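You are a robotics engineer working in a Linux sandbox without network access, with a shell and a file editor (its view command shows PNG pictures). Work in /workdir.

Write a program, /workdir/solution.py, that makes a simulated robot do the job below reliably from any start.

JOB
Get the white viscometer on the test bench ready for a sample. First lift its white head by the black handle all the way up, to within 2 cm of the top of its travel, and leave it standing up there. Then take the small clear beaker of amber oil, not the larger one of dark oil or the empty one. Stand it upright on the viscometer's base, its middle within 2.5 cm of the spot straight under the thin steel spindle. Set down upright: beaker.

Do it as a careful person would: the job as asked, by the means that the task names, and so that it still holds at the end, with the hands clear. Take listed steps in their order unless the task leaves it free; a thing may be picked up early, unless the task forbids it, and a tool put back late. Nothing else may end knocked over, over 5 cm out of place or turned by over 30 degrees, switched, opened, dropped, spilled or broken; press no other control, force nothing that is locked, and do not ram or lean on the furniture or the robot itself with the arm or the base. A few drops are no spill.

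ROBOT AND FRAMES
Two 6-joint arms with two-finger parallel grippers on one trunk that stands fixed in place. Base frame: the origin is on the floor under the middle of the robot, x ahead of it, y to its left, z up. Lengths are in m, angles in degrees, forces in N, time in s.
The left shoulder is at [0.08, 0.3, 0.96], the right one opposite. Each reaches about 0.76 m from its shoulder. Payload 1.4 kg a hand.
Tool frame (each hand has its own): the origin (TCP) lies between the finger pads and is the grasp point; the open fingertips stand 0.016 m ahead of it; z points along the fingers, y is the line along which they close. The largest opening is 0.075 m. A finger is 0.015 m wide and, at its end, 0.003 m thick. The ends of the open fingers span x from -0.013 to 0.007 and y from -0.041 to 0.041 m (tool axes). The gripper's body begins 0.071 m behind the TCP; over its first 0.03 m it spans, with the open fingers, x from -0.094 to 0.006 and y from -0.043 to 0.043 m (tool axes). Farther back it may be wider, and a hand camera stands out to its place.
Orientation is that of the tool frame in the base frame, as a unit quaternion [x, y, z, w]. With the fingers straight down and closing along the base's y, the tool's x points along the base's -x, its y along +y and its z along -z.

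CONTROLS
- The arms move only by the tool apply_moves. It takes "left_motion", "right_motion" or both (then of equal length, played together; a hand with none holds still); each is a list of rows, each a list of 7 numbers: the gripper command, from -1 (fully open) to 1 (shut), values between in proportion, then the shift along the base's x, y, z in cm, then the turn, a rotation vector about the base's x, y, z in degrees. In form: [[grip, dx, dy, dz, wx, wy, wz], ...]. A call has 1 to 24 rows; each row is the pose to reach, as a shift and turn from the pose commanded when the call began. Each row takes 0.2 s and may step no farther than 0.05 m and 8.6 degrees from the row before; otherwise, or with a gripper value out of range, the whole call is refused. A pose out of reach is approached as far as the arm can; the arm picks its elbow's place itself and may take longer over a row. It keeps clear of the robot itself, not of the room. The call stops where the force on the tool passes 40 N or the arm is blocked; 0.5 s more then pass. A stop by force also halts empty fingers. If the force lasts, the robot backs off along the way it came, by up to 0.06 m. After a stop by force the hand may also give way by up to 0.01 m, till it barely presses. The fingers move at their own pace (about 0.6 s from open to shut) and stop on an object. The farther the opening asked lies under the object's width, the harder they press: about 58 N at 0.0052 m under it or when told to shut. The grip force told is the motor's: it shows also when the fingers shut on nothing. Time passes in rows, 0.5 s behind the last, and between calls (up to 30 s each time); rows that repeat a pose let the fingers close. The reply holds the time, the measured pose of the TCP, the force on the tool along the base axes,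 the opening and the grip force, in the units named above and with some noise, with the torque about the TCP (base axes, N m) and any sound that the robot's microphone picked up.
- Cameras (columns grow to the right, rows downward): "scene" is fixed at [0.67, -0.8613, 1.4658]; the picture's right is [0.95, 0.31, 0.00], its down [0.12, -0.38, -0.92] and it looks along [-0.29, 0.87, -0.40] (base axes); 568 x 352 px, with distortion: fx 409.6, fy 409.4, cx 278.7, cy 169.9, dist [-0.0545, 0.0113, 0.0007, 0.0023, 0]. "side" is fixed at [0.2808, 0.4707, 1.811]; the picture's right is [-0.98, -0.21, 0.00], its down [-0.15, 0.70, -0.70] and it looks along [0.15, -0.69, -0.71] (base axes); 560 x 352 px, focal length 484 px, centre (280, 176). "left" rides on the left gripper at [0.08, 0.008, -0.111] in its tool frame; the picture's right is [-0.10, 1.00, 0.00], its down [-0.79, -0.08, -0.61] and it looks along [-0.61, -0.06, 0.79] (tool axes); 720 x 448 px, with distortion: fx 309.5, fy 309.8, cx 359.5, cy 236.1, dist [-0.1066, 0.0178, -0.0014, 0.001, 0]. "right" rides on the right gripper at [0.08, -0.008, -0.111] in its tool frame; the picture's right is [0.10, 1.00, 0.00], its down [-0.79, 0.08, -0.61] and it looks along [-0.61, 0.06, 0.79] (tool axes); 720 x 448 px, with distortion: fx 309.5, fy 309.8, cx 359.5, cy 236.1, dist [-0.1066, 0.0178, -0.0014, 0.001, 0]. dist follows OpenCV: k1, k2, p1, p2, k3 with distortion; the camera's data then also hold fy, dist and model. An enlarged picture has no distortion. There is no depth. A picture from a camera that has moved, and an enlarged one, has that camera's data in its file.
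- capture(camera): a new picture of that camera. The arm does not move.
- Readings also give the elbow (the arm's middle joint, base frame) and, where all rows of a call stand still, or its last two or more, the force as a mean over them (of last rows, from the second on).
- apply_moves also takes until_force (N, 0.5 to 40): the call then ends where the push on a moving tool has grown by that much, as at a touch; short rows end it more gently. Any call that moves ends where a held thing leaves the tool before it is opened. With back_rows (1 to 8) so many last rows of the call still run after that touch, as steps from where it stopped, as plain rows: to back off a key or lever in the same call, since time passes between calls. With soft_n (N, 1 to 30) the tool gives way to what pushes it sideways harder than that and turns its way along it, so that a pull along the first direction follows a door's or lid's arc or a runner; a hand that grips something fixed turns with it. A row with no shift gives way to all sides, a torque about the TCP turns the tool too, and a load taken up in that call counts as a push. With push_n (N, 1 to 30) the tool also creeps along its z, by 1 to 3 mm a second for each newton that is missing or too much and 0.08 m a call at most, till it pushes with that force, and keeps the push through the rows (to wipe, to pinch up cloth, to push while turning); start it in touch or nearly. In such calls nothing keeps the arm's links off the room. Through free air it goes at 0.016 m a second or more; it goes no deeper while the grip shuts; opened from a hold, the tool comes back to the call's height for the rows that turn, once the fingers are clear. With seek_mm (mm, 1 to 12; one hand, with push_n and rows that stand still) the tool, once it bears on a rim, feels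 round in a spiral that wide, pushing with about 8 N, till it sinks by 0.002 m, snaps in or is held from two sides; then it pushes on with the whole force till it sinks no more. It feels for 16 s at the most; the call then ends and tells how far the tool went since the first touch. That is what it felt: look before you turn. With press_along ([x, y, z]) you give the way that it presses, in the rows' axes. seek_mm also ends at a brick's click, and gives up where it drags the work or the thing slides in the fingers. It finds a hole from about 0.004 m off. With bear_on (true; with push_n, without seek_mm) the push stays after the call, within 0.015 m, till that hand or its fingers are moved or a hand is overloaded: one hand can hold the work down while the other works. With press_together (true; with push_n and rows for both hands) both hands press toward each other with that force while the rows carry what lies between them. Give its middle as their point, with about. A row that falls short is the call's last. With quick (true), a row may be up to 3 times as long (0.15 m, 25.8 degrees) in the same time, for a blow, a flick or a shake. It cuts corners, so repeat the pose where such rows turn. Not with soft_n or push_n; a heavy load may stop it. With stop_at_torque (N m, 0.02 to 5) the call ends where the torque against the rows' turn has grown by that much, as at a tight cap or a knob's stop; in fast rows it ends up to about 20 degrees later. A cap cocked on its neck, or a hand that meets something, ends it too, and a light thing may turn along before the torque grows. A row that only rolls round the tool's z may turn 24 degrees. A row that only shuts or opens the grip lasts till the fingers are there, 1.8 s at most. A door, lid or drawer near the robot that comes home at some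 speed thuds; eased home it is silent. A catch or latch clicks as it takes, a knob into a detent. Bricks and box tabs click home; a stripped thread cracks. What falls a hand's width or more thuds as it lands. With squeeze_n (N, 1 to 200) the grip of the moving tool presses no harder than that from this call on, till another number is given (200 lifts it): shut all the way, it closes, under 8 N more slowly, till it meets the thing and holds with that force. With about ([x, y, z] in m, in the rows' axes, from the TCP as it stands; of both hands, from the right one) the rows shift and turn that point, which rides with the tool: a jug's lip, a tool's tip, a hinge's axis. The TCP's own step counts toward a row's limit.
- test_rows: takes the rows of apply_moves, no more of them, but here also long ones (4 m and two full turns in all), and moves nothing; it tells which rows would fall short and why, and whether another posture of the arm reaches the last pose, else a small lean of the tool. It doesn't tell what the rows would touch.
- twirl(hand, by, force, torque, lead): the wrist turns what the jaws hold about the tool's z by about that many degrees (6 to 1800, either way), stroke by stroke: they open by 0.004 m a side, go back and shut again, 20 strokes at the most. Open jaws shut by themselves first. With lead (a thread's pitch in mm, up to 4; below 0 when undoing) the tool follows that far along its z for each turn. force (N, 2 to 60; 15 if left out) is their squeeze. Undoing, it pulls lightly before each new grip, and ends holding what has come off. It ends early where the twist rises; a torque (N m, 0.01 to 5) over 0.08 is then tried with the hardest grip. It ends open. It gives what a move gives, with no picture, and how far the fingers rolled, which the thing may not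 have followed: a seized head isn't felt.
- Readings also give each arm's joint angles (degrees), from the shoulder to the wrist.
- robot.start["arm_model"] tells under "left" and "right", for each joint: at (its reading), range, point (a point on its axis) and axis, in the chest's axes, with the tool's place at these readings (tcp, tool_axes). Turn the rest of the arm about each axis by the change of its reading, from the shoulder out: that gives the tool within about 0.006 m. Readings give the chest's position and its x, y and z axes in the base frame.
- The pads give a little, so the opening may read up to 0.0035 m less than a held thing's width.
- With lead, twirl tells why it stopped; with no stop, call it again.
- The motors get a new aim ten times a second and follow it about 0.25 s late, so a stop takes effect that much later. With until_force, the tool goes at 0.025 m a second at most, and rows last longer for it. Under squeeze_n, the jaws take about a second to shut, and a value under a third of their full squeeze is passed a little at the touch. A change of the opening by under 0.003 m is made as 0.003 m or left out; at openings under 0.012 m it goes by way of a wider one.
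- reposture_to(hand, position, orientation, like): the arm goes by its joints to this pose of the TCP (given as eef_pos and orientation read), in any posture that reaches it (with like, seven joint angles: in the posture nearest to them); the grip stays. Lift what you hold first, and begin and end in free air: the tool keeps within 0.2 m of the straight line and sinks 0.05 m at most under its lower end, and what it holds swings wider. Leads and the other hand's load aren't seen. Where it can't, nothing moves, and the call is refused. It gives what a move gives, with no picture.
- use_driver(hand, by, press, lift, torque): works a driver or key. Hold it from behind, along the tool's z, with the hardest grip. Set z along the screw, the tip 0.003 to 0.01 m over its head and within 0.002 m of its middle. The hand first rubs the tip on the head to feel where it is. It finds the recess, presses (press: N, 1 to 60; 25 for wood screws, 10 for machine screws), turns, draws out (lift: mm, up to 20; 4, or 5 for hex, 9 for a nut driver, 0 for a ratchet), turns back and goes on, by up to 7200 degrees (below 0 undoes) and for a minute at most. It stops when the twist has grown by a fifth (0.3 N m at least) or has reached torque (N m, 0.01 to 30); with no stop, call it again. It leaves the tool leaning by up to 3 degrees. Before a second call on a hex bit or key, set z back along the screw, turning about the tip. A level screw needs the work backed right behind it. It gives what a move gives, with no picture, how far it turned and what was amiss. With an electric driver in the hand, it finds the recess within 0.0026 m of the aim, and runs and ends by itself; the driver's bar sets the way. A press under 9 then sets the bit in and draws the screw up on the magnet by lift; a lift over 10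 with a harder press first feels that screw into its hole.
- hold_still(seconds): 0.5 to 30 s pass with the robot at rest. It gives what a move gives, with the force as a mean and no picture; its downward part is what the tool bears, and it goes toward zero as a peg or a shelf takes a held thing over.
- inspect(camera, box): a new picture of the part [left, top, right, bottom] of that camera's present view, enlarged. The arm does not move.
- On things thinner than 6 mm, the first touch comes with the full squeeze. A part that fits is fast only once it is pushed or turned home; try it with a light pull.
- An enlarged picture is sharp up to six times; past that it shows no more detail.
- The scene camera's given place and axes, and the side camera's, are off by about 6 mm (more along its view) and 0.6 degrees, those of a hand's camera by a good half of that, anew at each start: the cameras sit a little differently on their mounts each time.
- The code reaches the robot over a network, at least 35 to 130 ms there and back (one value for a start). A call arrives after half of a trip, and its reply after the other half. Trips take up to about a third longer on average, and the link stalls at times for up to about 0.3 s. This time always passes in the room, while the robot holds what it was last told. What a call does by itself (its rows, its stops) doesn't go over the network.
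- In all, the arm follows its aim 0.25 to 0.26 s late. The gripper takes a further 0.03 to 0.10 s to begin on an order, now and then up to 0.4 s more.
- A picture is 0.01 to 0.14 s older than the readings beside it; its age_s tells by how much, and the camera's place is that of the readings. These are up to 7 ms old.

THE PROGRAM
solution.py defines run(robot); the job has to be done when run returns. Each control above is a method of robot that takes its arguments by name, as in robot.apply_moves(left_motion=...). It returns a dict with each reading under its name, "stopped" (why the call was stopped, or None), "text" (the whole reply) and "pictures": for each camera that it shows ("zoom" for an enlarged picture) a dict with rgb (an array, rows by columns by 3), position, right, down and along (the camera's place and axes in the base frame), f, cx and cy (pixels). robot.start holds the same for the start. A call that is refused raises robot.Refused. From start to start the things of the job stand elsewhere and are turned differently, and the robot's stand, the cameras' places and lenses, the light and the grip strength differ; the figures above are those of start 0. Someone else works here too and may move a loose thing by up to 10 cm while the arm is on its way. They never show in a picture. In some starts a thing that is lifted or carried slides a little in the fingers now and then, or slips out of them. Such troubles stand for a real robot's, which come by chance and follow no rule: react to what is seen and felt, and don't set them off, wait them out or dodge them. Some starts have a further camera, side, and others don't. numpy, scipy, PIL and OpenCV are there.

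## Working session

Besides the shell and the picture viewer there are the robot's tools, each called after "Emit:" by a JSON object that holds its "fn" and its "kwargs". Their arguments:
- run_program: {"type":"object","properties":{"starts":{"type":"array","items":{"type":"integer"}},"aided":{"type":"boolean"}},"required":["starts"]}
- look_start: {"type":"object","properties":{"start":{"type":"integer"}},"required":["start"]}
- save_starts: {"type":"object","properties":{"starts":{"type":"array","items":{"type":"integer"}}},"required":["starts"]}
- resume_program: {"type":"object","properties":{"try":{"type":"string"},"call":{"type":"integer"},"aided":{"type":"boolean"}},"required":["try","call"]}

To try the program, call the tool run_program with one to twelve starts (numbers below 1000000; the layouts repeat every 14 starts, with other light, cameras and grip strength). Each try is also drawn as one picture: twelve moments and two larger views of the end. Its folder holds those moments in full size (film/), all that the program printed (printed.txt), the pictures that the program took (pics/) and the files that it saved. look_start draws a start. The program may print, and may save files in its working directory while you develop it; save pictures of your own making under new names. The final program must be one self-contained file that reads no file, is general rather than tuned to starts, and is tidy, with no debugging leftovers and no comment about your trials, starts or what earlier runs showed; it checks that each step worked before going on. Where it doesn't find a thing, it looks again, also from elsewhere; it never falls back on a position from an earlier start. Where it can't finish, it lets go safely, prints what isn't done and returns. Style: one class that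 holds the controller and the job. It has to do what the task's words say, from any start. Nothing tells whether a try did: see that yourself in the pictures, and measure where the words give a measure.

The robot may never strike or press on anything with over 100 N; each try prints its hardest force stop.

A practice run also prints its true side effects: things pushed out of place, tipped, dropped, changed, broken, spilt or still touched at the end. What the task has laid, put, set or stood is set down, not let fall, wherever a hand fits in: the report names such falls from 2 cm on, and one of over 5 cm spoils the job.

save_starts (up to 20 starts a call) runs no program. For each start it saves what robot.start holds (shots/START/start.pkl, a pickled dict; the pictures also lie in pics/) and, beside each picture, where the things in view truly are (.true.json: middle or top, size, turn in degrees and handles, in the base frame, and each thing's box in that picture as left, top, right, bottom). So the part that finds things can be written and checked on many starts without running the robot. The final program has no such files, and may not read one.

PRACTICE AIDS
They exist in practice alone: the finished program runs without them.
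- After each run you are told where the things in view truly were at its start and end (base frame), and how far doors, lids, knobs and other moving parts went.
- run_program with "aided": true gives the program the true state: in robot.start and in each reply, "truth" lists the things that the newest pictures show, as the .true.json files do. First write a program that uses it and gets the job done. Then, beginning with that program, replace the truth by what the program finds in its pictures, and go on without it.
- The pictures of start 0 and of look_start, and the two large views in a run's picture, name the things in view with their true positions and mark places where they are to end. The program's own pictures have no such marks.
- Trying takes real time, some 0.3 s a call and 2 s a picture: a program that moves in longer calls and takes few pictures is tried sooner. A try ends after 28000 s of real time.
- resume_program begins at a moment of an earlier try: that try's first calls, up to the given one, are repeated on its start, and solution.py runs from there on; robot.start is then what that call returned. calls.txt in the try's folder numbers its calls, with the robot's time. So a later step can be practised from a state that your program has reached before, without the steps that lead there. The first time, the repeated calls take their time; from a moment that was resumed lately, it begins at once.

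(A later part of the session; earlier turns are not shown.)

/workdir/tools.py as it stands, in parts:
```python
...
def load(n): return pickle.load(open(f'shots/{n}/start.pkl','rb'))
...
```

Emit:
{"fn": "resume_program", "kwargs": {"try": "024_start4006", "call": 98}}

```text
start 4006: the program ran to its end; ended at 185 s after 43 calls; force stops 0; side effects: none; picture: runs/028_start4006/film.png
truly, at the start (base frame, m): viscometer head middle [0.623, -0.2, 1.05], slid to 0.105 (shut 0.0, open 0.105); fresh oil beaker middle [0.449, 0.035, 0.905], turned -26.0 degrees; viscometer pad top [0.59, -0.2, 0.876], turned 90.0 degrees; red cartridge plunger middle [0.41, 0.47, 0.931], slid to -0.0 (shut 0.0, open 0.026); spring cartridge middle [0.41, 0.47, 0.887], turned -90.0 degrees; empty beaker middle [0.41, -0.323, 0.905], turned -90.0 degrees; particle counter door middle [0.491, -0.578, 1.004], turned to 0.0 degrees (shut 0.0, open 110.0); green cartridge plunger middle [0.41, 0.57, 0.931], slid to -0.0 (shut 0.0, open 0.026); spring cartridge middle [0.41, 0.57, 0.887], turned -90.0 degrees; spring tester crosshead middle [0.61, 0.5, 1.041], slid to 0.0 (shut 0.0, open 0.06); bench scale tare button middle [0.604, 0.145, 0.879], slid to -0.0 (shut 0.0, open 0.002); sipper probe middle [0.59, -0.575, 1.17], slid to 0.0 (shut 0.0, open 0.155); particle counter button middle [0.491, -0.762, 0.97], slid to -0.0 (shut 0.0, open 0.005); viscometer button middle [0.56, -0.265, 0.884], slid to -0.0 (shut 0.0, open 0.005); spring tester handwheel middle [0.645, 0.495, 1.155], turned to 0.0 degrees (shut 0.0, open 1080.0); bench scale middle [0.69, 0.2, 0.869], turned -90.0 degrees
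truly, at the end (base frame, m): viscometer head middle [0.623, -0.2, 1.155], slid to 0.0 (shut 0.0, open 0.105); fresh oil beaker middle [0.596, -0.199, 0.921], turned -82.0 degrees; viscometer pad top [0.59, -0.2, 0.876], turned 90.0 degrees; empty beaker middle [0.41, -0.323, 0.905], turned -90.0 degrees; red cartridge plunger middle [0.41, 0.47, 0.931], slid to -0.0 (shut 0.0, open 0.026); spring cartridge middle [0.41, 0.47, 0.887], turned -90.0 degrees; green cartridge plunger middle [0.41, 0.57, 0.931], slid to -0.0 (shut 0.0, open 0.026); particle counter door middle [0.491, -0.578, 1.004], turned to 0.0 degrees (shut 0.0, open 110.0); viscometer spindle middle [0.59, -0.2, 1.024], turned to 0.0 degrees (shut 0.0, open 360.0); spring cartridge middle [0.41, 0.57, 0.887], turned -90.0 degrees; viscometer button middle [0.56, -0.265, 0.884], slid to -0.0 (shut 0.0, open 0.005); spring tester crosshead middle [0.61, 0.5, 1.041], slid to 0.0 (shut 0.0, open 0.06); sipper probe middle [0.59, -0.575, 1.17], slid to 0.0 (shut 0.0, open 0.155); spring tester handwheel middle [0.645, 0.495, 1.155], turned to 0.0 degrees (shut 0.0, open 1080.0)
truly, parts that move: viscometer head slides from 0 (shut) to 105 (open) mm: 105 at the start, 0 to 105 on the way, 0 at the end; red cartridge plunger slides from 0 (shut) to 26 (open) mm: -0 at the start, -0 to -0 on the way, -0 at the end; particle counter door turns from 0 (shut) to 110 (open) degrees: 0 at the start, 0 to 0 on the way, 0 at the end; green cartridge plunger slides from 0 (shut) to 26 (open) mm: -0 at the start, -0 to -0 on the way, -0 at the end; spring tester crosshead slides from 0 (shut) to 60 (open) mm: 0 at the start, 0 to 0 on the way, 0 at the end; bench scale tare button slides from 0 (shut) to 2 (open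) mm: -0 at the start, -0 to -0 on the way, -0 at the end; sipper probe slides from 0 (shut) to 155 (open) mm: 0 at the start, 0 to 0 on the way, 0 at the end; particle counter button slides from 0 (shut) to 5 (open) mm: -0 at the start, -0 to -0 on the way, -0 at the end
resumed stopped in row 5 (right hand): the held thing left the tool; the commanded pose is now the measured one 0.0423
placed
```

Emit:
{"fn": "resume_program", "kwargs": {"try": "024_start4006", "call": 45}}

```text
start 4006: the program ran to its end; ended at 184 s after 99 calls; force stops 0; side effects: none; picture: runs/029_start4006/film.png
truly, at the start (base frame, m): viscometer head middle [0.623, -0.2, 1.05], slid to 0.105 (shut 0.0, open 0.105); fresh oil beaker middle [0.449, 0.035, 0.905], turned -26.0 degrees; viscometer pad top [0.59, -0.2, 0.876], turned 90.0 degrees; red cartridge plunger middle [0.41, 0.47, 0.931], slid to -0.0 (shut 0.0, open 0.026); spring cartridge middle [0.41, 0.47, 0.887], turned -90.0 degrees; empty beaker middle [0.41, -0.323, 0.905], turned -90.0 degrees; particle counter door middle [0.491, -0.578, 1.004], turned to 0.0 degrees (shut 0.0, open 110.0); green cartridge plunger middle [0.41, 0.57, 0.931], slid to -0.0 (shut 0.0, open 0.026); spring cartridge middle [0.41, 0.57, 0.887], turned -90.0 degrees; spring tester crosshead middle [0.61, 0.5, 1.041], slid to 0.0 (shut 0.0, open 0.06); bench scale tare button middle [0.604, 0.145, 0.879], slid to -0.0 (shut 0.0, open 0.002); sipper probe middle [0.59, -0.575, 1.17], slid to 0.0 (shut 0.0, open 0.155); particle counter button middle [0.491, -0.762, 0.97], slid to -0.0 (shut 0.0, open 0.005); viscometer button middle [0.56, -0.265, 0.884], slid to -0.0 (shut 0.0, open 0.005); spring tester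 handwheel middle [0.645, 0.495, 1.155], turned to 0.0 degrees (shut 0.0, open 1080.0); bench scale middle [0.69, 0.2, 0.869], turned -90.0 degrees
truly, at the end (base frame, m): viscometer head middle [0.623, -0.2, 1.155], slid to 0.0 (shut 0.0, open 0.105); fresh oil beaker middle [0.594, -0.206, 0.921], turned -74.0 degrees; viscometer pad top [0.59, -0.2, 0.876], turned 90.0 degrees; empty beaker middle [0.41, -0.323, 0.905], turned -90.0 degrees; red cartridge plunger middle [0.41, 0.47, 0.931], slid to -0.0 (shut 0.0, open 0.026); spring cartridge middle [0.41, 0.47, 0.887], turned -90.0 degrees; green cartridge plunger middle [0.41, 0.57, 0.931], slid to -0.0 (shut 0.0, open 0.026); particle counter door middle [0.491, -0.578, 1.004], turned to 0.0 degrees (shut 0.0, open 110.0); spring cartridge middle [0.41, 0.57, 0.887], turned -90.0 degrees; viscometer spindle middle [0.59, -0.2, 1.024], turned to 0.0 degrees (shut 0.0, open 360.0); viscometer button middle [0.56, -0.265, 0.884], slid to -0.0 (shut 0.0, open 0.005); spring tester crosshead middle [0.61, 0.5, 1.041], slid to 0.0 (shut 0.0, open 0.06); sipper probe middle [0.59, -0.575, 1.17], slid to 0.0 (shut 0.0, open 0.155); spring tester handwheel middle [0.645, 0.495, 1.155], turned to 0.0 degrees (shut 0.0, open 1080.0)
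truly, parts that move: viscometer head slides from 0 (shut) to 105 (open) mm: 105 at the start, 0 to 105 on the way, 0 at the end; red cartridge plunger slides from 0 (shut) to 26 (open) mm: -0 at the start, -0 to -0 on the way, -0 at the end; particle counter door turns from 0 (shut) to 110 (open) degrees: 0 at the start, 0 to 0 on the way, 0 at the end; green cartridge plunger slides from 0 (shut) to 26 (open) mm: -0 at the start, -0 to -0 on the way, -0 at the end; spring tester crosshead slides from 0 (shut) to 60 (open) mm: 0 at the start, 0 to 0 on the way, 0 at the end; bench scale tare button slides from 0 (shut) to 2 (open) mm: -0 at the start, -0 to -0 on the way, -0 at the end; sipper probe slides from 0 (shut) to 155 (open) mm: 0 at the start, 0 to 0 on the way, 0 at the end; particle counter button slides from 0 (shut) to 5 (open) mm: -0 at the start, -0 to -0 on the way, -0 at the end
resumed stopped in row 6 (right hand): the held thing left the tool; the commanded pose is now the measured one 0.0381
Letting go to try again: stopped in row 4 (right hand): the held thing left the tool; the commanded pose is now the measured one.
Letting go to try again: stopped in row 4 (right hand): the held thing left the tool; the commanded pose is now the measured one.
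placed
```

```bash
cd /workdir && cp job.py solution.py; grep -vE "see_fingers|see_handle|see_viscometer" runs/029_start4006/trace.txt | sed -E "s/see_beaker True \('right', //; s/'//g; s/, lean 0\)//; s/ [0-9.]+s$//; s/; the commanded.*//" | grep -vE "tilt (3|6[01])" | cut -c1-110 | head -48; python3 - <<'E'
import pickle,numpy as np
L=pickle.load(open('/workdir/runs/029_start4006/log.pkl','rb'))
for i,(k,kw,o) in enumerate(L):
    if i and o.get('stopped'):
        for k,kw,o in L[i-2:i+5]:
            if 'right_motion' in kw: print('   ',o['time'],len(kw['right_motion']),np.round(kw['right_motion'][-1],1).tolist(),o['right_eef_pos'],o['right_gripper_width'],o['right_grip_force'])
        print()
E
```

```text
1 set_down False (right,)
4 let_go  (right,)
14 [451, -104, 860], rel, [72, 0, -74], tilt 69.7, w, 0.075
17 [450, -103, 861], rel, [34, 1, -66], tilt 70.4, w, 0.075
20 [452, -102, 861], rel, [1, 0, -65], tilt 70.0, w, 0.075
22 [451, -103, 861], rel, [0, 0, -64], tilt 70.0, w, 0.0661
23 stroke  (15, 19, [-0.3, -0.1, -5.5], 0.0661)
24 [454, -102, 880], rel, [0, -1, -64], tilt 71.1, w, 0.0661
24 pick_up  (right,)
24 placing  ([0, 0, 0], np.float64(3.0))
26 [454, -101, 890], rel, [-1, -1, -64], tilt 69.8, w, 0.0661
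27   ! stopped in row 4 (right hand): the held thing left the tool
27 carry EXC RuntimeError(stopped in row 4 (right hand): the held thing left the tool
28 set_down False (right,)
31 let_go  (right,)
33 [465, -116, 859], rel, [176, 109, -265], tilt 44.0, w, 0.0748
37 [463, -116, 860], rel, [117, -2, -123], tilt 59.9, w, 0.0748
39 [461, -117, 861], rel, [72, 0, -73], tilt 70.0, w, 0.0748
42 [461, -117, 861], rel, [36, 0, -64], tilt 69.8, w, 0.0748
47 [462, -114, 862], rel, [1, 2, -64], tilt 70.0, w, 0.0748
49 [463, -116, 862], rel, [1, 0, -64], tilt 70.0, w, 0.0652
50 stroke  (15, 16, [2.1, -0.5, -4.6], 0.0652)
51 [465, -115, 878], rel, [0, -1, -64], tilt 70.7, w, 0.0652
51 pick_up  (right,)
51 placing  ([0, 0, 0], np.float64(2.9))
53 [467, -114, 893], rel, [0, 0, -64], tilt 70.7, w, 0.0652
56 [459, -145, 890], rel, [2, 0, -64], tilt 69.5, w, 0.0652
57   ! stopped in row 4 (right hand): the held thing left the tool
57 carry EXC RuntimeError(stopped in row 4 (right hand): the held thing left the tool
58 set_down False (right,)
61 let_go  (right,)
63 [460, -171, 860], rel, [163, 53, -261], tilt 43.7, w, 0.0748
67 [460, -169, 860], rel, [121, 1, -125], tilt 59.6, w, 0.0748
69 [456, -170, 861], rel, [70, -1, -73], tilt 70.1, w, 0.0748
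72 [457, -170, 862], rel, [36, 1, -65], tilt 70.1, w, 0.0748
75 [458, -168, 862], rel, [0, 1, -64], tilt 70.0, w, 0.0748
77 [459, -169, 862], rel, [0, 0, -64], tilt 70.0, w, 0.0652
78 stroke  (15, 19, [-0.1, 0.0, -5.5], 0.0652)
79 [461, -169, 881], rel, [0, 0, -64], tilt 71.2, w, 0.0652
79 pick_up  (right,)
79 placing  ([0, 0, 0], np.float64(2.9))
81 [463, -168, 891], rel, [0, 0, -64], tilt 70.2, w, 0.0652
84 [452, -177, 891], rel, [0, -1, -64], tilt 69.7, w, 0.0652
86 [523, -205, 888], rel, [0, 0, -64], tilt 70.2, w, 0.0652
88 [559, -206, 886], rel, [1, -1, -64], tilt 70.3, w, 0.0652
90 [591, -208, 887], rel, [2, 0, -64], tilt 70.1, w, 0.0652
90 carry  (right,)
93 set_down True (right,)
    94.8 2 [1.0, 0.1, 0.1, 1.1, -0.5, 1.0, -0.2] [0.4546, -0.0966, 0.954] 0.0661 25.9
    98.0 4 [1.0, 0.0, -3.7, 0.1, 0.1, -0.2, -5.0] [0.4639, -0.128, 0.9783] 0.0188 0.1
    100.2 2 [0.6, 0.0, 0.0, 0.0, 0.0, 0.0, 0.0] [0.4639, -0.1279, 0.9782] 0.0151 0.1
    103.0 11 [0.6, -8.9, -3.6, 4.2, 0.0, 0.0, 0.0] [0.377, -0.164, 1.0234] 0.0151 0.2
    104.3 2 [-1.0, 0.0, 0.0, 0.0, 0.0, 0.0, 0.0] [0.3766, -0.1643, 1.0226] 0.0748 0.1

    130.3 1 [1.0, -0.3, -0.3, -0.6, 0.1, 0.5, -0.2] [0.4592, -0.1416, 0.9543] 0.0652 24.5
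    133.8 4 [1.0, -0.7, -3.1, 0.1, 0.4, -0.4, -4.3] [0.4573, -0.1694, 0.972] 0.023 0.0
    136.0 2 [0.6, 0.0, 0.0, 0.0, 0.0, 0.0, 0.0] [0.4573, -0.1695, 0.9721] 0.0154 0.0
    138.9 12 [0.6, -9.2, -2.6, 4.4, 0.0, 0.0, 0.0] [0.3679, -0.1946, 1.0203] 0.0154 0.1
    140.3 2 [-1.0, 0.0, 0.0, 0.0, 0.0, 0.0, 0.0] [0.3677, -0.195, 1.0203] 0.0748 0.1
```

```bash
cd /workdir && cp job.py solution.py && cmp job.py solution.py && python3 -c "import solution" && awk 'length>120' solution.py
```

```text
(no output)
```

Emit:
{"fn": "run_program", "kwargs": {"starts": [5009,5010,5011,5012,5013,5014,5015,5016,5017,5018,5019,5020], "aided": false}}

```text
start 5009: the program ran to its end; ended at 94 s after 67 calls; force stops 0; side effects: none; picture: runs/030_start5009/film.png
truly, at the start (base frame, m): viscometer head middle [0.673, 0.05, 1.05], slid to 0.105 (shut 0.0, open 0.105); fresh oil beaker middle [0.463, 0.312, 0.905], turned -112.0 degrees; viscometer pad top [0.64, 0.05, 0.876], turned 90.0 degrees; particle counter door middle [0.541, -0.328, 1.004], turned to 0.0 degrees (shut 0.0, open 110.0); empty beaker middle [0.46, -0.058, 0.905], turned -90.0 degrees; bench scale tare button middle [0.654, 0.395, 0.879], slid to -0.0 (shut 0.0, open 0.002); aluminium test block middle [0.518, -0.507, 0.676], turned -85.0 degrees; switches drawer middle [0.58, -0.155, 0.682], slid to 0.0 (shut 0.0, open 0.384); stirring rod middle [0.45, -0.65, 0.864], turned -90.0 degrees; viscometer button middle [0.61, -0.015, 0.884], slid to -0.0 (shut 0.0, open 0.005); viscometer spindle middle [0.64, 0.05, 0.919], turned to 0.0 degrees (shut 0.0, open 360.0); sipper probe middle [0.64, -0.325, 1.17], slid to 0.0 (shut 0.0, open 0.155); spring cartridge middle [0.46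, 0.72, 0.887], turned -90.0 degrees; red cartridge plunger middle [0.46, 0.72, 0.931], slid to -0.0 (shut 0.0, open 0.026)
truly, at the end (base frame, m): viscometer head middle [0.673, 0.05, 1.155], slid to 0.0 (shut 0.0, open 0.105); fresh oil beaker middle [0.642, 0.049, 0.921], turned -123.0 degrees; viscometer pad top [0.64, 0.05, 0.876], turned 90.0 degrees; particle counter door middle [0.541, -0.328, 1.004], turned to 0.0 degrees (shut 0.0, open 110.0); particle counter button middle [0.541, -0.512, 0.97], slid to -0.0 (shut 0.0, open 0.005); sipper probe middle [0.64, -0.325, 1.17], slid to 0.0 (shut 0.0, open 0.155); empty beaker middle [0.46, -0.058, 0.905], turned -90.0 degrees; stirring rod middle [0.45, -0.65, 0.864], turned -90.0 degrees; bench scale tare button middle [0.654, 0.395, 0.879], slid to -0.0 (shut 0.0, open 0.002)
truly, parts that move: viscometer head slides from 0 (shut) to 105 (open) mm: 105 at the start, 0 to 105 on the way, 0 at the end; particle counter door turns from 0 (shut) to 110 (open) degrees: 0 at the start, 0 to 0 on the way, 0 at the end; bench scale tare button slides from 0 (shut) to 2 (open) mm: -0 at the start, -0 to -0 on the way, -0 at the end; switches drawer slides from 0 (shut) to 384 (open) mm: 0 at the start, 0 to 0 on the way, 0 at the end; viscometer button slides from 0 (shut) to 5 (open) mm: -0 at the start, -0 to -0 on the way, -0 at the end; viscometer spindle turns from 0 (shut) to 360 (open) degrees: 0 at the start, 0 to 0 on the way, 0 at the end; sipper probe slides from 0 (shut) to 155 (open) mm: 0 at the start, 0 to 0 on the way, 0 at the end; red cartridge plunger slides from 0 (shut) to 26 (open) mm: -0 at the start, -0 to -0 on the way, -0 at the end
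Done: the head is up and the beaker stands under the spindle.

start 5010: the program ran to its end; ended at 91 s after 60 calls; force stops 0; side effects: none; picture: runs/030_start5010/film.png
truly, at the start (base frame, m): viscometer head middle [0.773, 0.05, 1.05], slid to 0.105 (shut 0.0, open 0.105); fresh oil beaker middle [0.568, 0.031, 0.905], turned -28.0 degrees; viscometer pad top [0.74, 0.05, 0.876], turned 90.0 degrees; empty beaker middle [0.518, -0.13, 0.905], turned -90.0 degrees; particle counter door middle [0.641, -0.328, 1.004], turned to 0.0 degrees (shut 0.0, open 110.0); pressure switch middle [0.637, -0.19, 0.668], turned -150.0 degrees; bench scale tare button middle [0.754, 0.395, 0.879], slid to -0.0 (shut 0.0, open 0.002); aluminium test block middle [0.618, -0.507, 0.676], turned -85.0 degrees; switches drawer middle [0.68, -0.155, 0.682], slid to 0.0 (shut 0.0, open 0.384); stirring rod middle [0.55, -0.65, 0.864], turned -90.0 degrees; viscometer button middle [0.71, -0.015, 0.884], slid to -0.0 (shut 0.0, open 0.005); viscometer spindle middle [0.74, 0.05, 0.919], turned to 0.0 degrees (shut 0.0, open 360.0); used oil beaker middle [0.798, -0.15, 0.915], turned -90.0 degrees; sipper probe middle [0.74, -0.325, 1.17], slid to 0.0 (shut 0.0, open 0.155)
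truly, at the end (base frame, m): viscometer head middle [0.773, 0.05, 1.151], slid to 0.0039 (shut 0.0, open 0.105); fresh oil beaker middle [0.732, 0.049, 0.921], turned -17.0 degrees; viscometer pad top [0.74, 0.05, 0.876], turned 90.0 degrees; empty beaker middle [0.518, -0.13, 0.905], turned -90.0 degrees; particle counter door middle [0.641, -0.328, 1.004], turned to 0.0 degrees (shut 0.0, open 110.0); particle counter button middle [0.641, -0.512, 0.97], slid to -0.0 (shut 0.0, open 0.005)
truly, parts that move: viscometer head slides from 0 (shut) to 105 (open) mm: 105 at the start, 3.9 to 105 on the way, 3.9 at the end; particle counter door turns from 0 (shut) to 110 (open) degrees: 0 at the start, 0 to 0 on the way, 0 at the end; bench scale tare button slides from 0 (shut) to 2 (open) mm: -0 at the start, -0 to -0 on the way, -0 at the end; switches drawer slides from 0 (shut) to 384 (open) mm: 0 at the start, 0 to 0 on the way, 0 at the end; viscometer button slides from 0 (shut) to 5 (open) mm: -0 at the start, -0 to -0 on the way, -0 at the end; viscometer spindle turns from 0 (shut) to 360 (open) degrees: 0 at the start, 0 to 0 on the way, 0 at the end; sipper probe slides from 0 (shut) to 155 (open) mm: 0 at the start, 0 to 0 on the way, 0 at the end; particle counter button slides from 0 (shut) to 5 (open) mm: -0 at the start, -0 to -0 on the way, -0 at the end
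Done: the head is up and the beaker stands under the spindle.

start 5011: the program ran to its end; ended at 100 s after 64 calls; force stops 0; side effects: none; picture: runs/030_start5011/film.png
truly, at the start (base frame, m): viscometer head middle [0.773, -0.05, 1.05], slid to 0.105 (shut 0.0, open 0.105); fresh oil beaker middle [0.516, 0.122, 0.905], turned 61.0 degrees; viscometer pad top [0.74, -0.05, 0.876], turned 90.0 degrees; empty beaker middle [0.56, -0.182, 0.905], turned -90.0 degrees; particle counter door middle [0.641, -0.428, 1.004], turned to 0.0 degrees (shut 0.0, open 110.0); switches drawer middle [0.68, -0.255, 0.682], slid to 0.0 (shut 0.0, open 0.384); spring cartridge middle [0.56, 0.62, 0.887], turned -90.0 degrees; viscometer button middle [0.71, -0.115, 0.884], slid to -0.0 (shut 0.0, open 0.005); particle counter button middle [0.641, -0.612, 0.97], slid to -0.0 (shut 0.0, open 0.005); viscometer spindle middle [0.74, -0.05, 0.919], turned to 0.0 degrees (shut 0.0, open 360.0); aluminium test block middle [0.618, -0.607, 0.676], turned -85.0 degrees; bench scale middle [0.84, 0.35, 0.869], turned -90.0 degrees; spring cartridge middle [0.56, 0.72, 0.887], turned -90.0 degrees
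truly, at the end (base frame, m): viscometer head middle [0.773, -0.05, 1.155], slid to 0.0 (shut 0.0, open 0.105); fresh oil beaker middle [0.737, -0.044, 0.921], turned 31.0 degrees; viscometer pad top [0.74, -0.05, 0.876], turned 90.0 degrees; empty beaker middle [0.56, -0.182, 0.905], turned -90.0 degrees; particle counter door middle [0.641, -0.428, 1.004], turned to 0.0 degrees (shut 0.0, open 110.0)
truly, parts that move: viscometer head slides from 0 (shut) to 105 (open) mm: 105 at the start, 0 to 105 on the way, 0 at the end; particle counter door turns from 0 (shut) to 110 (open) degrees: 0 at the start, 0 to 0 on the way, 0 at the end; switches drawer slides from 0 (shut) to 384 (open) mm: 0 at the start, 0 to 0 on the way, 0 at the end; viscometer button slides from 0 (shut) to 5 (open) mm: -0 at the start, -0 to -0 on the way, -0 at the end; particle counter button slides from 0 (shut) to 5 (open) mm: -0 at the start, -0 to -0 on the way, -0 at the end; viscometer spindle turns from 0 (shut) to 360 (open) degrees: 0 at the start, 0 to 0 on the way, 0 at the end; sipper probe slides from 0 (shut) to 155 (open) mm: 0 at the start, 0 to 0 on the way, 0 at the end; red cartridge plunger slides from 0 (shut) to 26 (open) mm: -0 at the start, -0 to -0 on the way, -0 at the end
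Done: the head is up and the beaker stands under the spindle.

start 5012: the program ran to its end; ended at 87 s after 61 calls; force stops 0; side effects: none; picture: runs/030_start5012/film.png
truly, at the start (base frame, m): viscometer head middle [0.623, -0.2, 1.05], slid to 0.105 (shut 0.0, open 0.105); fresh oil beaker middle [0.502, -0.032, 0.905], turned -28.0 degrees; viscometer pad top [0.59, -0.2, 0.876], turned 90.0 degrees; red cartridge plunger middle [0.41, 0.47, 0.931], slid to -0.0 (shut 0.0, open 0.026); spring cartridge middle [0.41, 0.47, 0.887], turned -90.0 degrees; empty beaker middle [0.41, -0.331, 0.905], turned -90.0 degrees; particle counter door middle [0.491, -0.578, 1.004], turned to 0.0 degrees (shut 0.0, open 110.0); green cartridge plunger middle [0.41, 0.57, 0.931], slid to -0.0 (shut 0.0, open 0.026); spring cartridge middle [0.41, 0.57, 0.887], turned -90.0 degrees; spring tester crosshead middle [0.61, 0.5, 1.041], slid to 0.0 (shut 0.0, open 0.06); bench scale tare button middle [0.604, 0.145, 0.879], slid to -0.0 (shut 0.0, open 0.002); sipper probe middle [0.59, -0.575, 1.17], slid to 0.0 (shut 0.0, open 0.155); viscometer button middle [0.56, -0.265, 0.884], slid to -0.0 (shut 0.0, open 0.005); particle counter button middle [0.491, -0.762, 0.97], slid to -0.0 (shut 0.0, open 0.005); spring tester handwheel middle [0.645, 0.495, 1.155], turned to 0.0 degrees (shut 0.0, open 1080.0); bench scale middle [0.69, 0.2, 0.869], turned -90.0 degrees
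truly, at the end (base frame, m): viscometer head middle [0.623, -0.2, 1.155], slid to 0.0 (shut 0.0, open 0.105); fresh oil beaker middle [0.594, -0.198, 0.921], turned -56.0 degrees; viscometer pad top [0.59, -0.2, 0.876], turned 90.0 degrees; empty beaker middle [0.41, -0.331, 0.905], turned -90.0 degrees; red cartridge plunger middle [0.41, 0.47, 0.931], slid to -0.0 (shut 0.0, open 0.026); spring cartridge middle [0.41, 0.47, 0.887], turned -90.0 degrees; viscometer spindle middle [0.59, -0.2, 1.024], turned to 0.0 degrees (shut 0.0, open 360.0); particle counter door middle [0.491, -0.578, 1.004], turned to 0.0 degrees (shut 0.0, open 110.0); viscometer button middle [0.56, -0.265, 0.884], slid to -0.0 (shut 0.0, open 0.005); spring tester crosshead middle [0.61, 0.5, 1.041], slid to 0.0 (shut 0.0, open 0.06); sipper probe middle [0.59, -0.575, 1.17], slid to 0.0 (shut 0.0, open 0.155); spring tester handwheel middle [0.645, 0.495, 1.155], turned to 0.0 degrees (shut 0.0, open 1080.0)
truly, parts that move: viscometer head slides from 0 (shut) to 105 (open) mm: 105 at the start, 0 to 105 on the way, 0 at the end; red cartridge plunger slides from 0 (shut) to 26 (open) mm: -0 at the start, -0 to -0 on the way, -0 at the end; particle counter door turns from 0 (shut) to 110 (open) degrees: 0 at the start, 0 to 0 on the way, 0 at the end; green cartridge plunger slides from 0 (shut) to 26 (open) mm: -0 at the start, -0 to -0 on the way, -0 at the end; spring tester crosshead slides from 0 (shut) to 60 (open) mm: 0 at the start, 0 to 0 on the way, 0 at the end; bench scale tare button slides from 0 (shut) to 2 (open) mm: -0 at the start, -0 to -0 on the way, -0 at the end; sipper probe slides from 0 (shut) to 155 (open) mm: 0 at the start, 0 to 0 on the way, 0 at the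 end; viscometer button slides from 0 (shut) to 5 (open) mm: -0 at the start, -0 to -0 on the way, -0 at the end
Done: the head is up and the beaker stands under the spindle.

start 5013: the program ran to its end; ended at 92 s after 64 calls; force stops 0; side effects: none; picture: runs/030_start5013/film.png
truly, at the start (base frame, m): viscometer head middle [0.623, -0.1, 1.05], slid to 0.105 (shut 0.0, open 0.105); fresh oil beaker middle [0.405, -0.022, 0.905], turned 43.0 degrees; viscometer pad top [0.59, -0.1, 0.876], turned 90.0 degrees; empty beaker middle [0.445, -0.28, 0.905], turned -90.0 degrees; bench scale tare button middle [0.604, 0.245, 0.879], slid to -0.0 (shut 0.0, open 0.002); particle counter door middle [0.491, -0.478, 1.004], turned to 0.0 degrees (shut 0.0, open 110.0); viscometer button middle [0.56, -0.165, 0.884], slid to -0.0 (shut 0.0, open 0.005); bench scale middle [0.69, 0.3, 0.869], turned -90.0 degrees; switches drawer middle [0.53, -0.305, 0.682], slid to 0.0 (shut 0.0, open 0.384); viscometer spindle middle [0.59, -0.1, 0.919], turned to 0.0 degrees (shut 0.0, open 360.0); spring tester crosshead middle [0.61, 0.6, 1.041], slid to 0.0 (shut 0.0, open 0.06); used oil beaker middle [0.725, -0.3, 0.915], turned -90.0 degrees; aluminium test block middle [0.403, -0.654, 0.676], turned -93.0 degrees; sipper probe middle [0.59, -0.475, 1.17], slid to 0.0 (shut 0.0, open 0.155)
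truly, at the end (base frame, m): viscometer head middle [0.623, -0.1, 1.155], slid to 0.0 (shut 0.0, open 0.105); fresh oil beaker middle [0.593, -0.103, 0.921], turned 10.0 degrees; viscometer pad top [0.59, -0.1, 0.876], turned 90.0 degrees; empty beaker middle [0.445, -0.28, 0.905], turned -90.0 degrees; particle counter door middle [0.491, -0.478, 1.004], turned to 0.0 degrees (shut 0.0, open 110.0); red cartridge plunger middle [0.41, 0.57, 0.931], slid to -0.0 (shut 0.0, open 0.026); spring cartridge middle [0.41, 0.57, 0.887], turned -90.0 degrees; sipper probe middle [0.59, -0.475, 1.17], slid to 0.0 (shut 0.0, open 0.155); viscometer button middle [0.56, -0.165, 0.884], slid to -0.0 (shut 0.0, open 0.005); viscometer spindle middle [0.59, -0.1, 1.024], turned to 0.0 degrees (shut 0.0, open 360.0); green cartridge plunger middle [0.41, 0.67, 0.931], slid to -0.0 (shut 0.0, open 0.026); bench scale tare button middle [0.604, 0.245, 0.879], slid to -0.0 (shut 0.0, open 0.002); particle counter button middle [0.491, -0.662, 0.97], slid to -0.0 (shut 0.0, open 0.005); spring cartridge middle [0.41, 0.67, 0.887], turned -90.0 degrees; spring tester crosshead middle [0.61, 0.6, 1.041], slid to 0.0 (shut 0.0, open 0.06)
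truly, parts that move: viscometer head slides from 0 (shut) to 105 (open) mm: 105 at the start, 0 to 105 on the way, 0 at the end; bench scale tare button slides from 0 (shut) to 2 (open) mm: -0 at the start, -0 to -0 on the way, -0 at the end; particle counter door turns from 0 (shut) to 110 (open) degrees: 0 at the start, 0 to 0 on the way, 0 at the end; viscometer button slides from 0 (shut) to 5 (open) mm: -0 at the start, -0 to -0 on the way, -0 at the end; switches drawer slides from 0 (shut) to 384 (open) mm: 0 at the start, 0 to 0 on the way, 0 at the end; viscometer spindle turns from 0 (shut) to 360 (open) degrees: 0 at the start, 0 to 0 on the way, 0 at the end; spring tester crosshead slides from 0 (shut) to 60 (open) mm: 0 at the start, 0 to 0 on the way, 0 at the end; sipper probe slides from 0 (shut) to 155 (open) mm: 0 at the start, 0 to 0 on the way, 0 at the end
Done: the head is up and the beaker stands under the spindle.

start 5014: the program ran to its end; ended at 119 s after 86 calls; force stops 0; side effects: none; picture: runs/030_start5014/film.png
truly, at the start (base frame, m): viscometer head middle [0.623, -0.2, 1.05], slid to 0.105 (shut 0.0, open 0.105); fresh oil beaker middle [0.449, 0.035, 0.905], turned -26.0 degrees; viscometer pad top [0.59, -0.2, 0.876], turned 90.0 degrees; red cartridge plunger middle [0.41, 0.47, 0.931], slid to -0.0 (shut 0.0, open 0.026); spring cartridge middle [0.41, 0.47, 0.887], turned -90.0 degrees; empty beaker middle [0.41, -0.323, 0.905], turned -90.0 degrees; particle counter door middle [0.491, -0.578, 1.004], turned to 0.0 degrees (shut 0.0, open 110.0); green cartridge plunger middle [0.41, 0.57, 0.931], slid to -0.0 (shut 0.0, open 0.026); spring cartridge middle [0.41, 0.57, 0.887],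 turned -90.0 degrees; spring tester crosshead middle [0.61, 0.5, 1.041], slid to 0.0 (shut 0.0, open 0.06); bench scale tare button middle [0.604, 0.145, 0.879], slid to -0.0 (shut 0.0, open 0.002); sipper probe middle [0.59, -0.575, 1.17], slid to 0.0 (shut 0.0, open 0.155); particle counter button middle [0.491, -0.762, 0.97], slid to -0.0 (shut 0.0, open 0.005); viscometer button middle [0.56, -0.265, 0.884], slid to -0.0 (shut 0.0, open 0.005); spring tester handwheel middle [0.645, 0.495, 1.155], turned to 0.0 degrees (shut 0.0, open 1080.0); bench scale middle [0.69, 0.2, 0.869], turned -90.0 degrees
truly, at the end (base frame, m): viscometer head middle [0.623, -0.2, 1.155], slid to 0.0 (shut 0.0, open 0.105); fresh oil beaker middle [0.594, -0.198, 0.921], turned -64.0 degrees; viscometer pad top [0.59, -0.2, 0.876], turned 90.0 degrees; empty beaker middle [0.41, -0.323, 0.905], turned -90.0 degrees; red cartridge plunger middle [0.41, 0.47, 0.931], slid to -0.0 (shut 0.0, open 0.026); spring cartridge middle [0.41, 0.47, 0.887], turned -90.0 degrees; green cartridge plunger middle [0.41, 0.57, 0.931], slid to -0.0 (shut 0.0, open 0.026); particle counter door middle [0.491, -0.578, 1.004], turned to 0.0 degrees (shut 0.0, open 110.0); spring cartridge middle [0.41, 0.57, 0.887], turned -90.0 degrees; viscometer spindle middle [0.59, -0.2, 1.024], turned to 0.0 degrees (shut 0.0, open 360.0); viscometer button middle [0.56, -0.265, 0.884], slid to -0.0 (shut 0.0, open 0.005); spring tester crosshead middle [0.61, 0.5, 1.041], slid to 0.0 (shut 0.0, open 0.06); sipper probe middle [0.59, -0.575, 1.17], slid to 0.0 (shut 0.0, open 0.155); spring tester handwheel middle [0.645, 0.495, 1.155], turned to 0.0 degrees (shut 0.0, open 1080.0); bench scale tare button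 middle [0.604, 0.145, 0.879], slid to -0.0 (shut 0.0, open 0.002)
truly, parts that move: viscometer head slides from 0 (shut) to 105 (open) mm: 105 at the start, 0 to 105 on the way, 0 at the end; red cartridge plunger slides from 0 (shut) to 26 (open) mm: -0 at the start, -0 to -0 on the way, -0 at the end; particle counter door turns from 0 (shut) to 110 (open) degrees: 0 at the start, 0 to 0 on the way, 0 at the end; green cartridge plunger slides from 0 (shut) to 26 (open) mm: -0 at the start, -0 to -0 on the way, -0 at the end; spring tester crosshead slides from 0 (shut) to 60 (open) mm: 0 at the start, 0 to 0 on the way, 0 at the end; bench scale tare button slides from 0 (shut) to 2 (open) mm: -0 at the start, -0 to -0 on the way, -0 at the end; sipper probe slides from 0 (shut) to 155 (open) mm: 0 at the start, 0 to 0 on the way, 0 at the end; particle counter button slides from 0 (shut) to 5 (open) mm: -0 at the start, -0 to -0 on the way, -0 at the end
Letting go to try again: the beaker has slid down in the fingers.
Done: the head is up and the beaker stands under the spindle.

start 5015: the program ran to its end; ended at 85 s after 60 calls; force stops 0; side effects: none; picture: runs/030_start5015/film.png
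truly, at the start (base frame, m): viscometer head middle [0.723, 0.05, 1.05], slid to 0.105 (shut 0.0, open 0.105); fresh oil beaker middle [0.474, 0.14, 0.905], turned -41.0 degrees; viscometer pad top [0.69, 0.05, 0.876], turned 90.0 degrees; particle counter door middle [0.591, -0.328, 1.004], turned to 0.0 degrees (shut 0.0, open 110.0); empty beaker middle [0.553, -0.13, 0.905], turned -90.0 degrees; pressure switch middle [0.515, -0.188, 0.668], turned 149.0 degrees; pressure switch middle [0.516, -0.124, 0.668], turned 167.0 degrees; aluminium test block middle [0.503, -0.504, 0.676], turned -93.0 degrees; switches drawer middle [0.63, -0.155, 0.682], slid to 0.0 (shut 0.0, open 0.384); viscometer spindle middle [0.69, 0.05, 0.919], turned to 0.0 degrees (shut 0.0, open 360.0); viscometer button middle [0.66, -0.015, 0.884], slid to -0.0 (shut 0.0, open 0.005); sipper probe middle [0.69, -0.325, 1.17], slid to 0.0 (shut 0.0, open 0.155); bench scale middle [0.79, 0.45, 0.869], turned -90.0 degrees; gauge blocks drawer middle [0.63, -0.605, 0.682], slid to 0.0 (shut 0.0, open 0.384); red cartridge plunger middle [0.51, 0.72, 0.931], slid to -0.0 (shut 0.0, open 0.026)
truly, at the end (base frame, m): viscometer head middle [0.723, 0.05, 1.155], slid to 0.0003 (shut 0.0, open 0.105); fresh oil beaker middle [0.694, 0.047, 0.921], turned -26.0 degrees; viscometer pad top [0.69, 0.05, 0.876], turned 90.0 degrees; particle counter door middle [0.591, -0.328, 1.004], turned to 0.0 degrees (shut 0.0, open 110.0); particle counter button middle [0.591, -0.512, 0.97], slid to -0.0 (shut 0.0, open 0.005); empty beaker middle [0.553, -0.13, 0.905], turned -90.0 degrees; sipper probe middle [0.69, -0.325, 1.17], slid to 0.0 (shut 0.0, open 0.155)
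truly, parts that move: viscometer head slides from 0 (shut) to 105 (open) mm: 105 at the start, 0 to 105 on the way, 0.3 at the end; particle counter door turns from 0 (shut) to 110 (open) degrees: 0 at the start, 0 to 0 on the way, 0 at the end; switches drawer slides from 0 (shut) to 384 (open) mm: 0 at the start, 0 to 0 on the way, 0 at the end; viscometer spindle turns from 0 (shut) to 360 (open) degrees: 0 at the start, 0 to 0 on the way, 0 at the end; viscometer button slides from 0 (shut) to 5 (open) mm: -0 at the start, -0 to -0 on the way, -0 at the end; sipper probe slides from 0 (shut) to 155 (open) mm: 0 at the start, 0 to 0 on the way, 0 at the end; gauge blocks drawer slides from 0 (shut) to 384 (open) mm: 0 at the start, 0 to 0 on the way, 0 at the end; red cartridge plunger slides from 0 (shut) to 26 (open) mm: -0 at the start, -0 to -0 on the way, -0 at the end
Done: the head is up and the beaker stands under the spindle.

start 5016: the program ran to its end; ended at 102 s after 63 calls; force stops 0; side effects: none; picture: runs/030_start5016/film.png
truly, at the start (base frame, m): viscometer head middle [0.773, -0.05, 1.05], slid to 0.105 (shut 0.0, open 0.105); fresh oil beaker middle [0.64, 0.081, 0.905], turned 55.0 degrees; viscometer pad top [0.74, -0.05, 0.876], turned 90.0 degrees; empty beaker middle [0.617, -0.23, 0.905], turned -90.0 degrees; particle counter door middle [0.641, -0.428, 1.004], turned to 0.0 degrees (shut 0.0, open 110.0); pressure switch middle [0.637, -0.29, 0.668], turned -150.0 degrees; pressure switch middle [0.636, -0.221, 0.668], turned 148.0 degrees; switches drawer middle [0.68, -0.255, 0.682], slid to 0.0 (shut 0.0, open 0.384); bench scale tare button middle [0.754, 0.295, 0.879], slid to -0.0 (shut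 0.0, open 0.002); spring cartridge middle [0.56, 0.62, 0.887], turned -90.0 degrees; viscometer button middle [0.71, -0.115, 0.884], slid to -0.0 (shut 0.0, open 0.005); viscometer spindle middle [0.74, -0.05, 0.919], turned to 0.0 degrees (shut 0.0, open 360.0); aluminium test block middle [0.618, -0.607, 0.676], turned -85.0 degrees; bench scale middle [0.84, 0.35, 0.869], turned -90.0 degrees
truly, at the end (base frame, m): viscometer head middle [0.773, -0.05, 1.155], slid to 0.0 (shut 0.0, open 0.105); fresh oil beaker middle [0.732, -0.048, 0.921], turned 39.0 degrees; viscometer pad top [0.74, -0.05, 0.876], turned 90.0 degrees; particle counter door middle [0.641, -0.428, 1.004], turned to 0.0 degrees (shut 0.0, open 110.0); empty beaker middle [0.617, -0.23, 0.905], turned -90.0 degrees
truly, parts that move: viscometer head slides from 0 (shut) to 105 (open) mm: 105 at the start, 0 to 105 on the way, 0 at the end; particle counter door turns from 0 (shut) to 110 (open) degrees: 0 at the start, 0 to 0 on the way, 0 at the end; switches drawer slides from 0 (shut) to 384 (open) mm: 0 at the start, 0 to 0 on the way, 0 at the end; bench scale tare button slides from 0 (shut) to 2 (open) mm: -0 at the start, -0 to -0 on the way, -0 at the end; viscometer button slides from 0 (shut) to 5 (open) mm: -0 at the start, -0 to -0 on the way, -0 at the end; viscometer spindle turns from 0 (shut) to 360 (open) degrees: 0 at the start, 0 to 0 on the way, 0 at the end; sipper probe slides from 0 (shut) to 155 (open) mm: 0 at the start, 0 to 0 on the way, 0 at the end
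Done: the head is up and the beaker stands under the spindle.

start 5017: the program ran to its end; ended at 88 s after 65 calls; force stops 0; side effects: none; picture: runs/030_start5017/film.png
truly, at the start (base frame, m): viscometer head middle [0.673, 0.05, 1.05], slid to 0.105 (shut 0.0, open 0.105); fresh oil beaker middle [0.434, 0.219, 0.905], turned -124.0 degrees; viscometer pad top [0.64, 0.05, 0.876], turned 90.0 degrees; empty beaker middle [0.46, -0.096, 0.905], turned -90.0 degrees; particle counter door middle [0.541, -0.328, 1.004], turned to 0.0 degrees (shut 0.0, open 110.0); aluminium test block middle [0.518, -0.507, 0.676], turned -85.0 degrees; switches drawer middle [0.58, -0.155, 0.682], slid to 0.0 (shut 0.0, open 0.384); stirring rod middle [0.45, -0.65, 0.864], turned -90.0 degrees; viscometer button middle [0.61, -0.015, 0.884], slid to -0.0 (shut 0.0, open 0.005); viscometer spindle middle [0.64, 0.05, 0.919], turned to 0.0 degrees (shut 0.0, open 360.0); sipper probe middle [0.64, -0.325, 1.17], slid to 0.0 (shut 0.0, open 0.155); spring cartridge middle [0.46, 0.72, 0.887], turned -90.0 degrees; red cartridge plunger middle [0.46, 0.72, 0.931], slid to -0.0 (shut 0.0, open 0.026)
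truly, at the end (base frame, m): viscometer head middle [0.673, 0.05, 1.155], slid to 0.0 (shut 0.0, open 0.105); fresh oil beaker middle [0.641, 0.049, 0.921], turned -120.0 degrees; viscometer pad top [0.64, 0.05, 0.876], turned 90.0 degrees; particle counter door middle [0.541, -0.328, 1.004], turned to 0.0 degrees (shut 0.0, open 110.0); particle counter button middle [0.541, -0.512, 0.97], slid to -0.0 (shut 0.0, open 0.005); empty beaker middle [0.46, -0.096, 0.905], turned -90.0 degrees; sipper probe middle [0.64, -0.325, 1.17], slid to 0.0 (shut 0.0, open 0.155); stirring rod middle [0.45, -0.65, 0.864], turned -90.0 degrees
truly, parts that move: viscometer head slides from 0 (shut) to 105 (open) mm: 105 at the start, 0 to 105 on the way, 0 at the end; particle counter door turns from 0 (shut) to 110 (open) degrees: 0 at the start, 0 to 0 on the way, 0 at the end; switches drawer slides from 0 (shut) to 384 (open) mm: 0 at the start, 0 to 0 on the way, 0 at the end; viscometer button slides from 0 (shut) to 5 (open) mm: -0 at the start, -0 to -0 on the way, -0 at the end; viscometer spindle turns from 0 (shut) to 360 (open) degrees: 0 at the start, 0 to 0 on the way, 0 at the end; sipper probe slides from 0 (shut) to 155 (open) mm: 0 at the start, 0 to 0 on the way, 0 at the end; red cartridge plunger slides from 0 (shut) to 26 (open) mm: -0 at the start, -0 to -0 on the way, -0 at the end; particle counter button slides from 0 (shut) to 5 (open) mm: -0 at the start, -0 to -0 on the way, -0 at the end
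Done: the head is up and the beaker stands under the spindle.

start 5018: the program ran to its end; ended at 105 s after 65 calls; force stops 0; side effects: none; picture: runs/030_start5018/film.png
truly, at the start (base frame, m): viscometer head middle [0.773, -0.05, 1.05], slid to 0.105 (shut 0.0, open 0.105); fresh oil beaker middle [0.52, 0.044, 0.905], turned 89.0 degrees; viscometer pad top [0.74, -0.05, 0.876], turned 90.0 degrees; empty beaker middle [0.608, -0.23, 0.905], turned -90.0 degrees; particle counter door middle [0.641, -0.428, 1.004], turned to 0.0 degrees (shut 0.0, open 110.0); pressure switch middle [0.637, -0.29, 0.668], turned -150.0 degrees; switches drawer middle [0.68, -0.255, 0.682], slid to 0.0 (shut 0.0, open 0.384); bench scale tare button middle [0.754, 0.295, 0.879], slid to -0.0 (shut 0.0, open 0.002); spring cartridge middle [0.56, 0.62, 0.887], turned -90.0 degrees; viscometer button middle [0.71, -0.115, 0.884], slid to -0.0 (shut 0.0, open 0.005); viscometer spindle middle [0.74, -0.05, 0.919], turned to 0.0 degrees (shut 0.0, open 360.0); aluminium test block middle [0.618, -0.607, 0.676], turned -85.0 degrees; bench scale middle [0.84, 0.35, 0.869], turned -90.0 degrees
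truly, at the end (base frame, m): viscometer head middle [0.773, -0.05, 1.155], slid to 0.0 (shut 0.0, open 0.105); fresh oil beaker middle [0.731, -0.045, 0.921], turned 69.0 degrees; viscometer pad top [0.74, -0.05, 0.876], turned 90.0 degrees; particle counter door middle [0.641, -0.428, 1.004], turned to 0.0 degrees (shut 0.0, open 110.0); empty beaker middle [0.608, -0.23, 0.905], turned -90.0 degrees
truly, parts that move: viscometer head slides from 0 (shut) to 105 (open) mm: 105 at the start, 0 to 105 on the way, 0 at the end; particle counter door turns from 0 (shut) to 110 (open) degrees: 0 at the start, 0 to 0 on the way, 0 at the end; switches drawer slides from 0 (shut) to 384 (open) mm: 0 at the start, 0 to 0 on the way, 0 at the end; bench scale tare button slides from 0 (shut) to 2 (open) mm: -0 at the start, -0 to -0 on the way, -0 at the end; viscometer button slides from 0 (shut) to 5 (open) mm: -0 at the start, -0 to -0 on the way, -0 at the end; viscometer spindle turns from 0 (shut) to 360 (open) degrees: 0 at the start, 0 to 0 on the way, 0 at the end; sipper probe slides from 0 (shut) to 155 (open) mm: 0 at the start, 0 to 0 on the way, 0 at the end
Done: the head is up and the beaker stands under the spindle.

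start 5019: the program ran to its end; ended at 166 s after 115 calls; force stops 0; side effects: none; picture: runs/030_start5019/film.png
truly, at the start (base frame, m): viscometer head middle [0.773, -0.05, 1.05], slid to 0.105 (shut 0.0, open 0.105); fresh oil beaker middle [0.519, -0.016, 0.905], turned 135.0 degrees; viscometer pad top [0.74, -0.05, 0.876], turned 90.0 degrees; empty beaker middle [0.518, -0.23, 0.905], turned -90.0 degrees; spring cartridge middle [0.56, 0.62, 0.887], turned -90.0 degrees; red cartridge plunger middle [0.56, 0.62, 0.931], slid to -0.0 (shut 0.0, open 0.026); particle counter door middle [0.641, -0.428, 1.004], turned to 0.0 degrees (shut 0.0, open 110.0); pressure switch middle [0.637, -0.29, 0.668], turned -150.0 degrees; pressure switch middle [0.636, -0.221, 0.668], turned 148.0 degrees; switches drawer middle [0.68, -0.255, 0.682], slid to 0.0 (shut 0.0, open 0.384); viscometer button middle [0.71, -0.115, 0.884], slid to -0.0 (shut 0.0, open 0.005)
truly, at the end (base frame, m): viscometer head middle [0.773, -0.05, 1.155], slid to 0.0 (shut 0.0, open 0.105); fresh oil beaker middle [0.737, -0.051, 0.921], turned 120.0 degrees; viscometer pad top [0.74, -0.05, 0.876], turned 90.0 degrees; empty beaker middle [0.518, -0.23, 0.905], turned -90.0 degrees; particle counter door middle [0.641, -0.428, 1.004], turned to 0.0 degrees (shut 0.0, open 110.0)
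truly, parts that move: viscometer head slides from 0 (shut) to 105 (open) mm: 105 at the start, 0 to 105 on the way, 0 at the end; red cartridge plunger slides from 0 (shut) to 26 (open) mm: -0 at the start, -0 to -0 on the way, -0 at the end; particle counter door turns from 0 (shut) to 110 (open) degrees: 0 at the start, 0 to 0 on the way, 0 at the end; switches drawer slides from 0 (shut) to 384 (open) mm: 0 at the start, 0 to 0 on the way, 0 at the end; viscometer button slides from 0 (shut) to 5 (open) mm: -0 at the start, -0 to -0 on the way, -0 at the end; viscometer spindle turns from 0 (shut) to 360 (open) degrees: 0 at the start, 0 to 0 on the way, 0 at the end; sipper probe slides from 0 (shut) to 155 (open) mm: 0 at the start, 0 to 0 on the way, 0 at the end; bench scale tare button slides from 0 (shut) to 2 (open) mm: -0 at the start, -0 to -0 on the way, -0 at the end
Letting go to try again: stopped in row 6 (right hand): the held thing left the tool; the commanded pose is now the measured one.
Letting go to try again: the beaker has slid down in the fingers.
Done: the head is up and the beaker stands under the spindle.

start 5020: the program ran to its end; ended at 92 s after 59 calls; force stops 0; side effects: none; picture: runs/030_start5020/film.png
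truly, at the start (base frame, m): viscometer head middle [0.773, -0.05, 1.05], slid to 0.105 (shut 0.0, open 0.105); fresh oil beaker middle [0.561, 0.041, 0.905], turned 174.0 degrees; viscometer pad top [0.74, -0.05, 0.876], turned 90.0 degrees; empty beaker middle [0.56, -0.258, 0.905], turned -90.0 degrees; particle counter door middle [0.641, -0.428, 1.004], turned to 0.0 degrees (shut 0.0, open 110.0); pressure switch middle [0.637, -0.29, 0.668], turned -150.0 degrees; pressure switch middle [0.636, -0.221, 0.668], turned 148.0 degrees; switches drawer middle [0.68, -0.255, 0.682], slid to 0.0 (shut 0.0, open 0.384); bench scale tare button middle [0.754, 0.295, 0.879], slid to -0.0 (shut 0.0, open 0.002); spring cartridge middle [0.56, 0.62, 0.887], turned -90.0 degrees; red cartridge plunger middle [0.56, 0.62, 0.931], slid to -0.0 (shut 0.0, open 0.026); viscometer button middle [0.71, -0.115, 0.884], slid to -0.0 (shut 0.0, open 0.005); viscometer spindle middle [0.74, -0.05, 0.919], turned to 0.0 degrees (shut 0.0, open 360.0); aluminium test block middle [0.618, -0.607, 0.676], turned -85.0 degrees; used oil beaker middle [0.84, -0.278, 0.915], turned -90.0 degrees; bench scale middle [0.84, 0.35, 0.869], turned -90.0 degrees
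truly, at the end (base frame, m): viscometer head middle [0.773, -0.05, 1.155], slid to 0.0 (shut 0.0, open 0.105); fresh oil beaker middle [0.738, -0.046, 0.921], turned 152.0 degrees; viscometer pad top [0.74, -0.05, 0.876], turned 90.0 degrees; empty beaker middle [0.56, -0.258, 0.905], turned -90.0 degrees; particle counter door middle [0.641, -0.428, 1.004], turned to 0.0 degrees (shut 0.0, open 110.0)
truly, parts that move: viscometer head slides from 0 (shut) to 105 (open) mm: 105 at the start, 0 to 105 on the way, 0 at the end; particle counter door turns from 0 (shut) to 110 (open) degrees: 0 at the start, 0 to 0 on the way, 0 at the end; switches drawer slides from 0 (shut) to 384 (open) mm: 0 at the start, 0 to 0 on the way, 0 at the end; bench scale tare button slides from 0 (shut) to 2 (open) mm: -0 at the start, -0 to -0 on the way, -0 at the end; red cartridge plunger slides from 0 (shut) to 26 (open) mm: -0 at the start, -0 to -0 on the way, -0 at the end; viscometer button slides from 0 (shut) to 5 (open) mm: -0 at the start, -0 to -0 on the way, -0 at the end; viscometer spindle turns from 0 (shut) to 360 (open) degrees: 0 at the start, 0 to 0 on the way, 0 at the end; sipper probe slides from 0 (shut) to 155 (open) mm: 0 at the start, 0 to 0 on the way, 0 at the end
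Done: the head is up and the beaker stands under the spindle.
```

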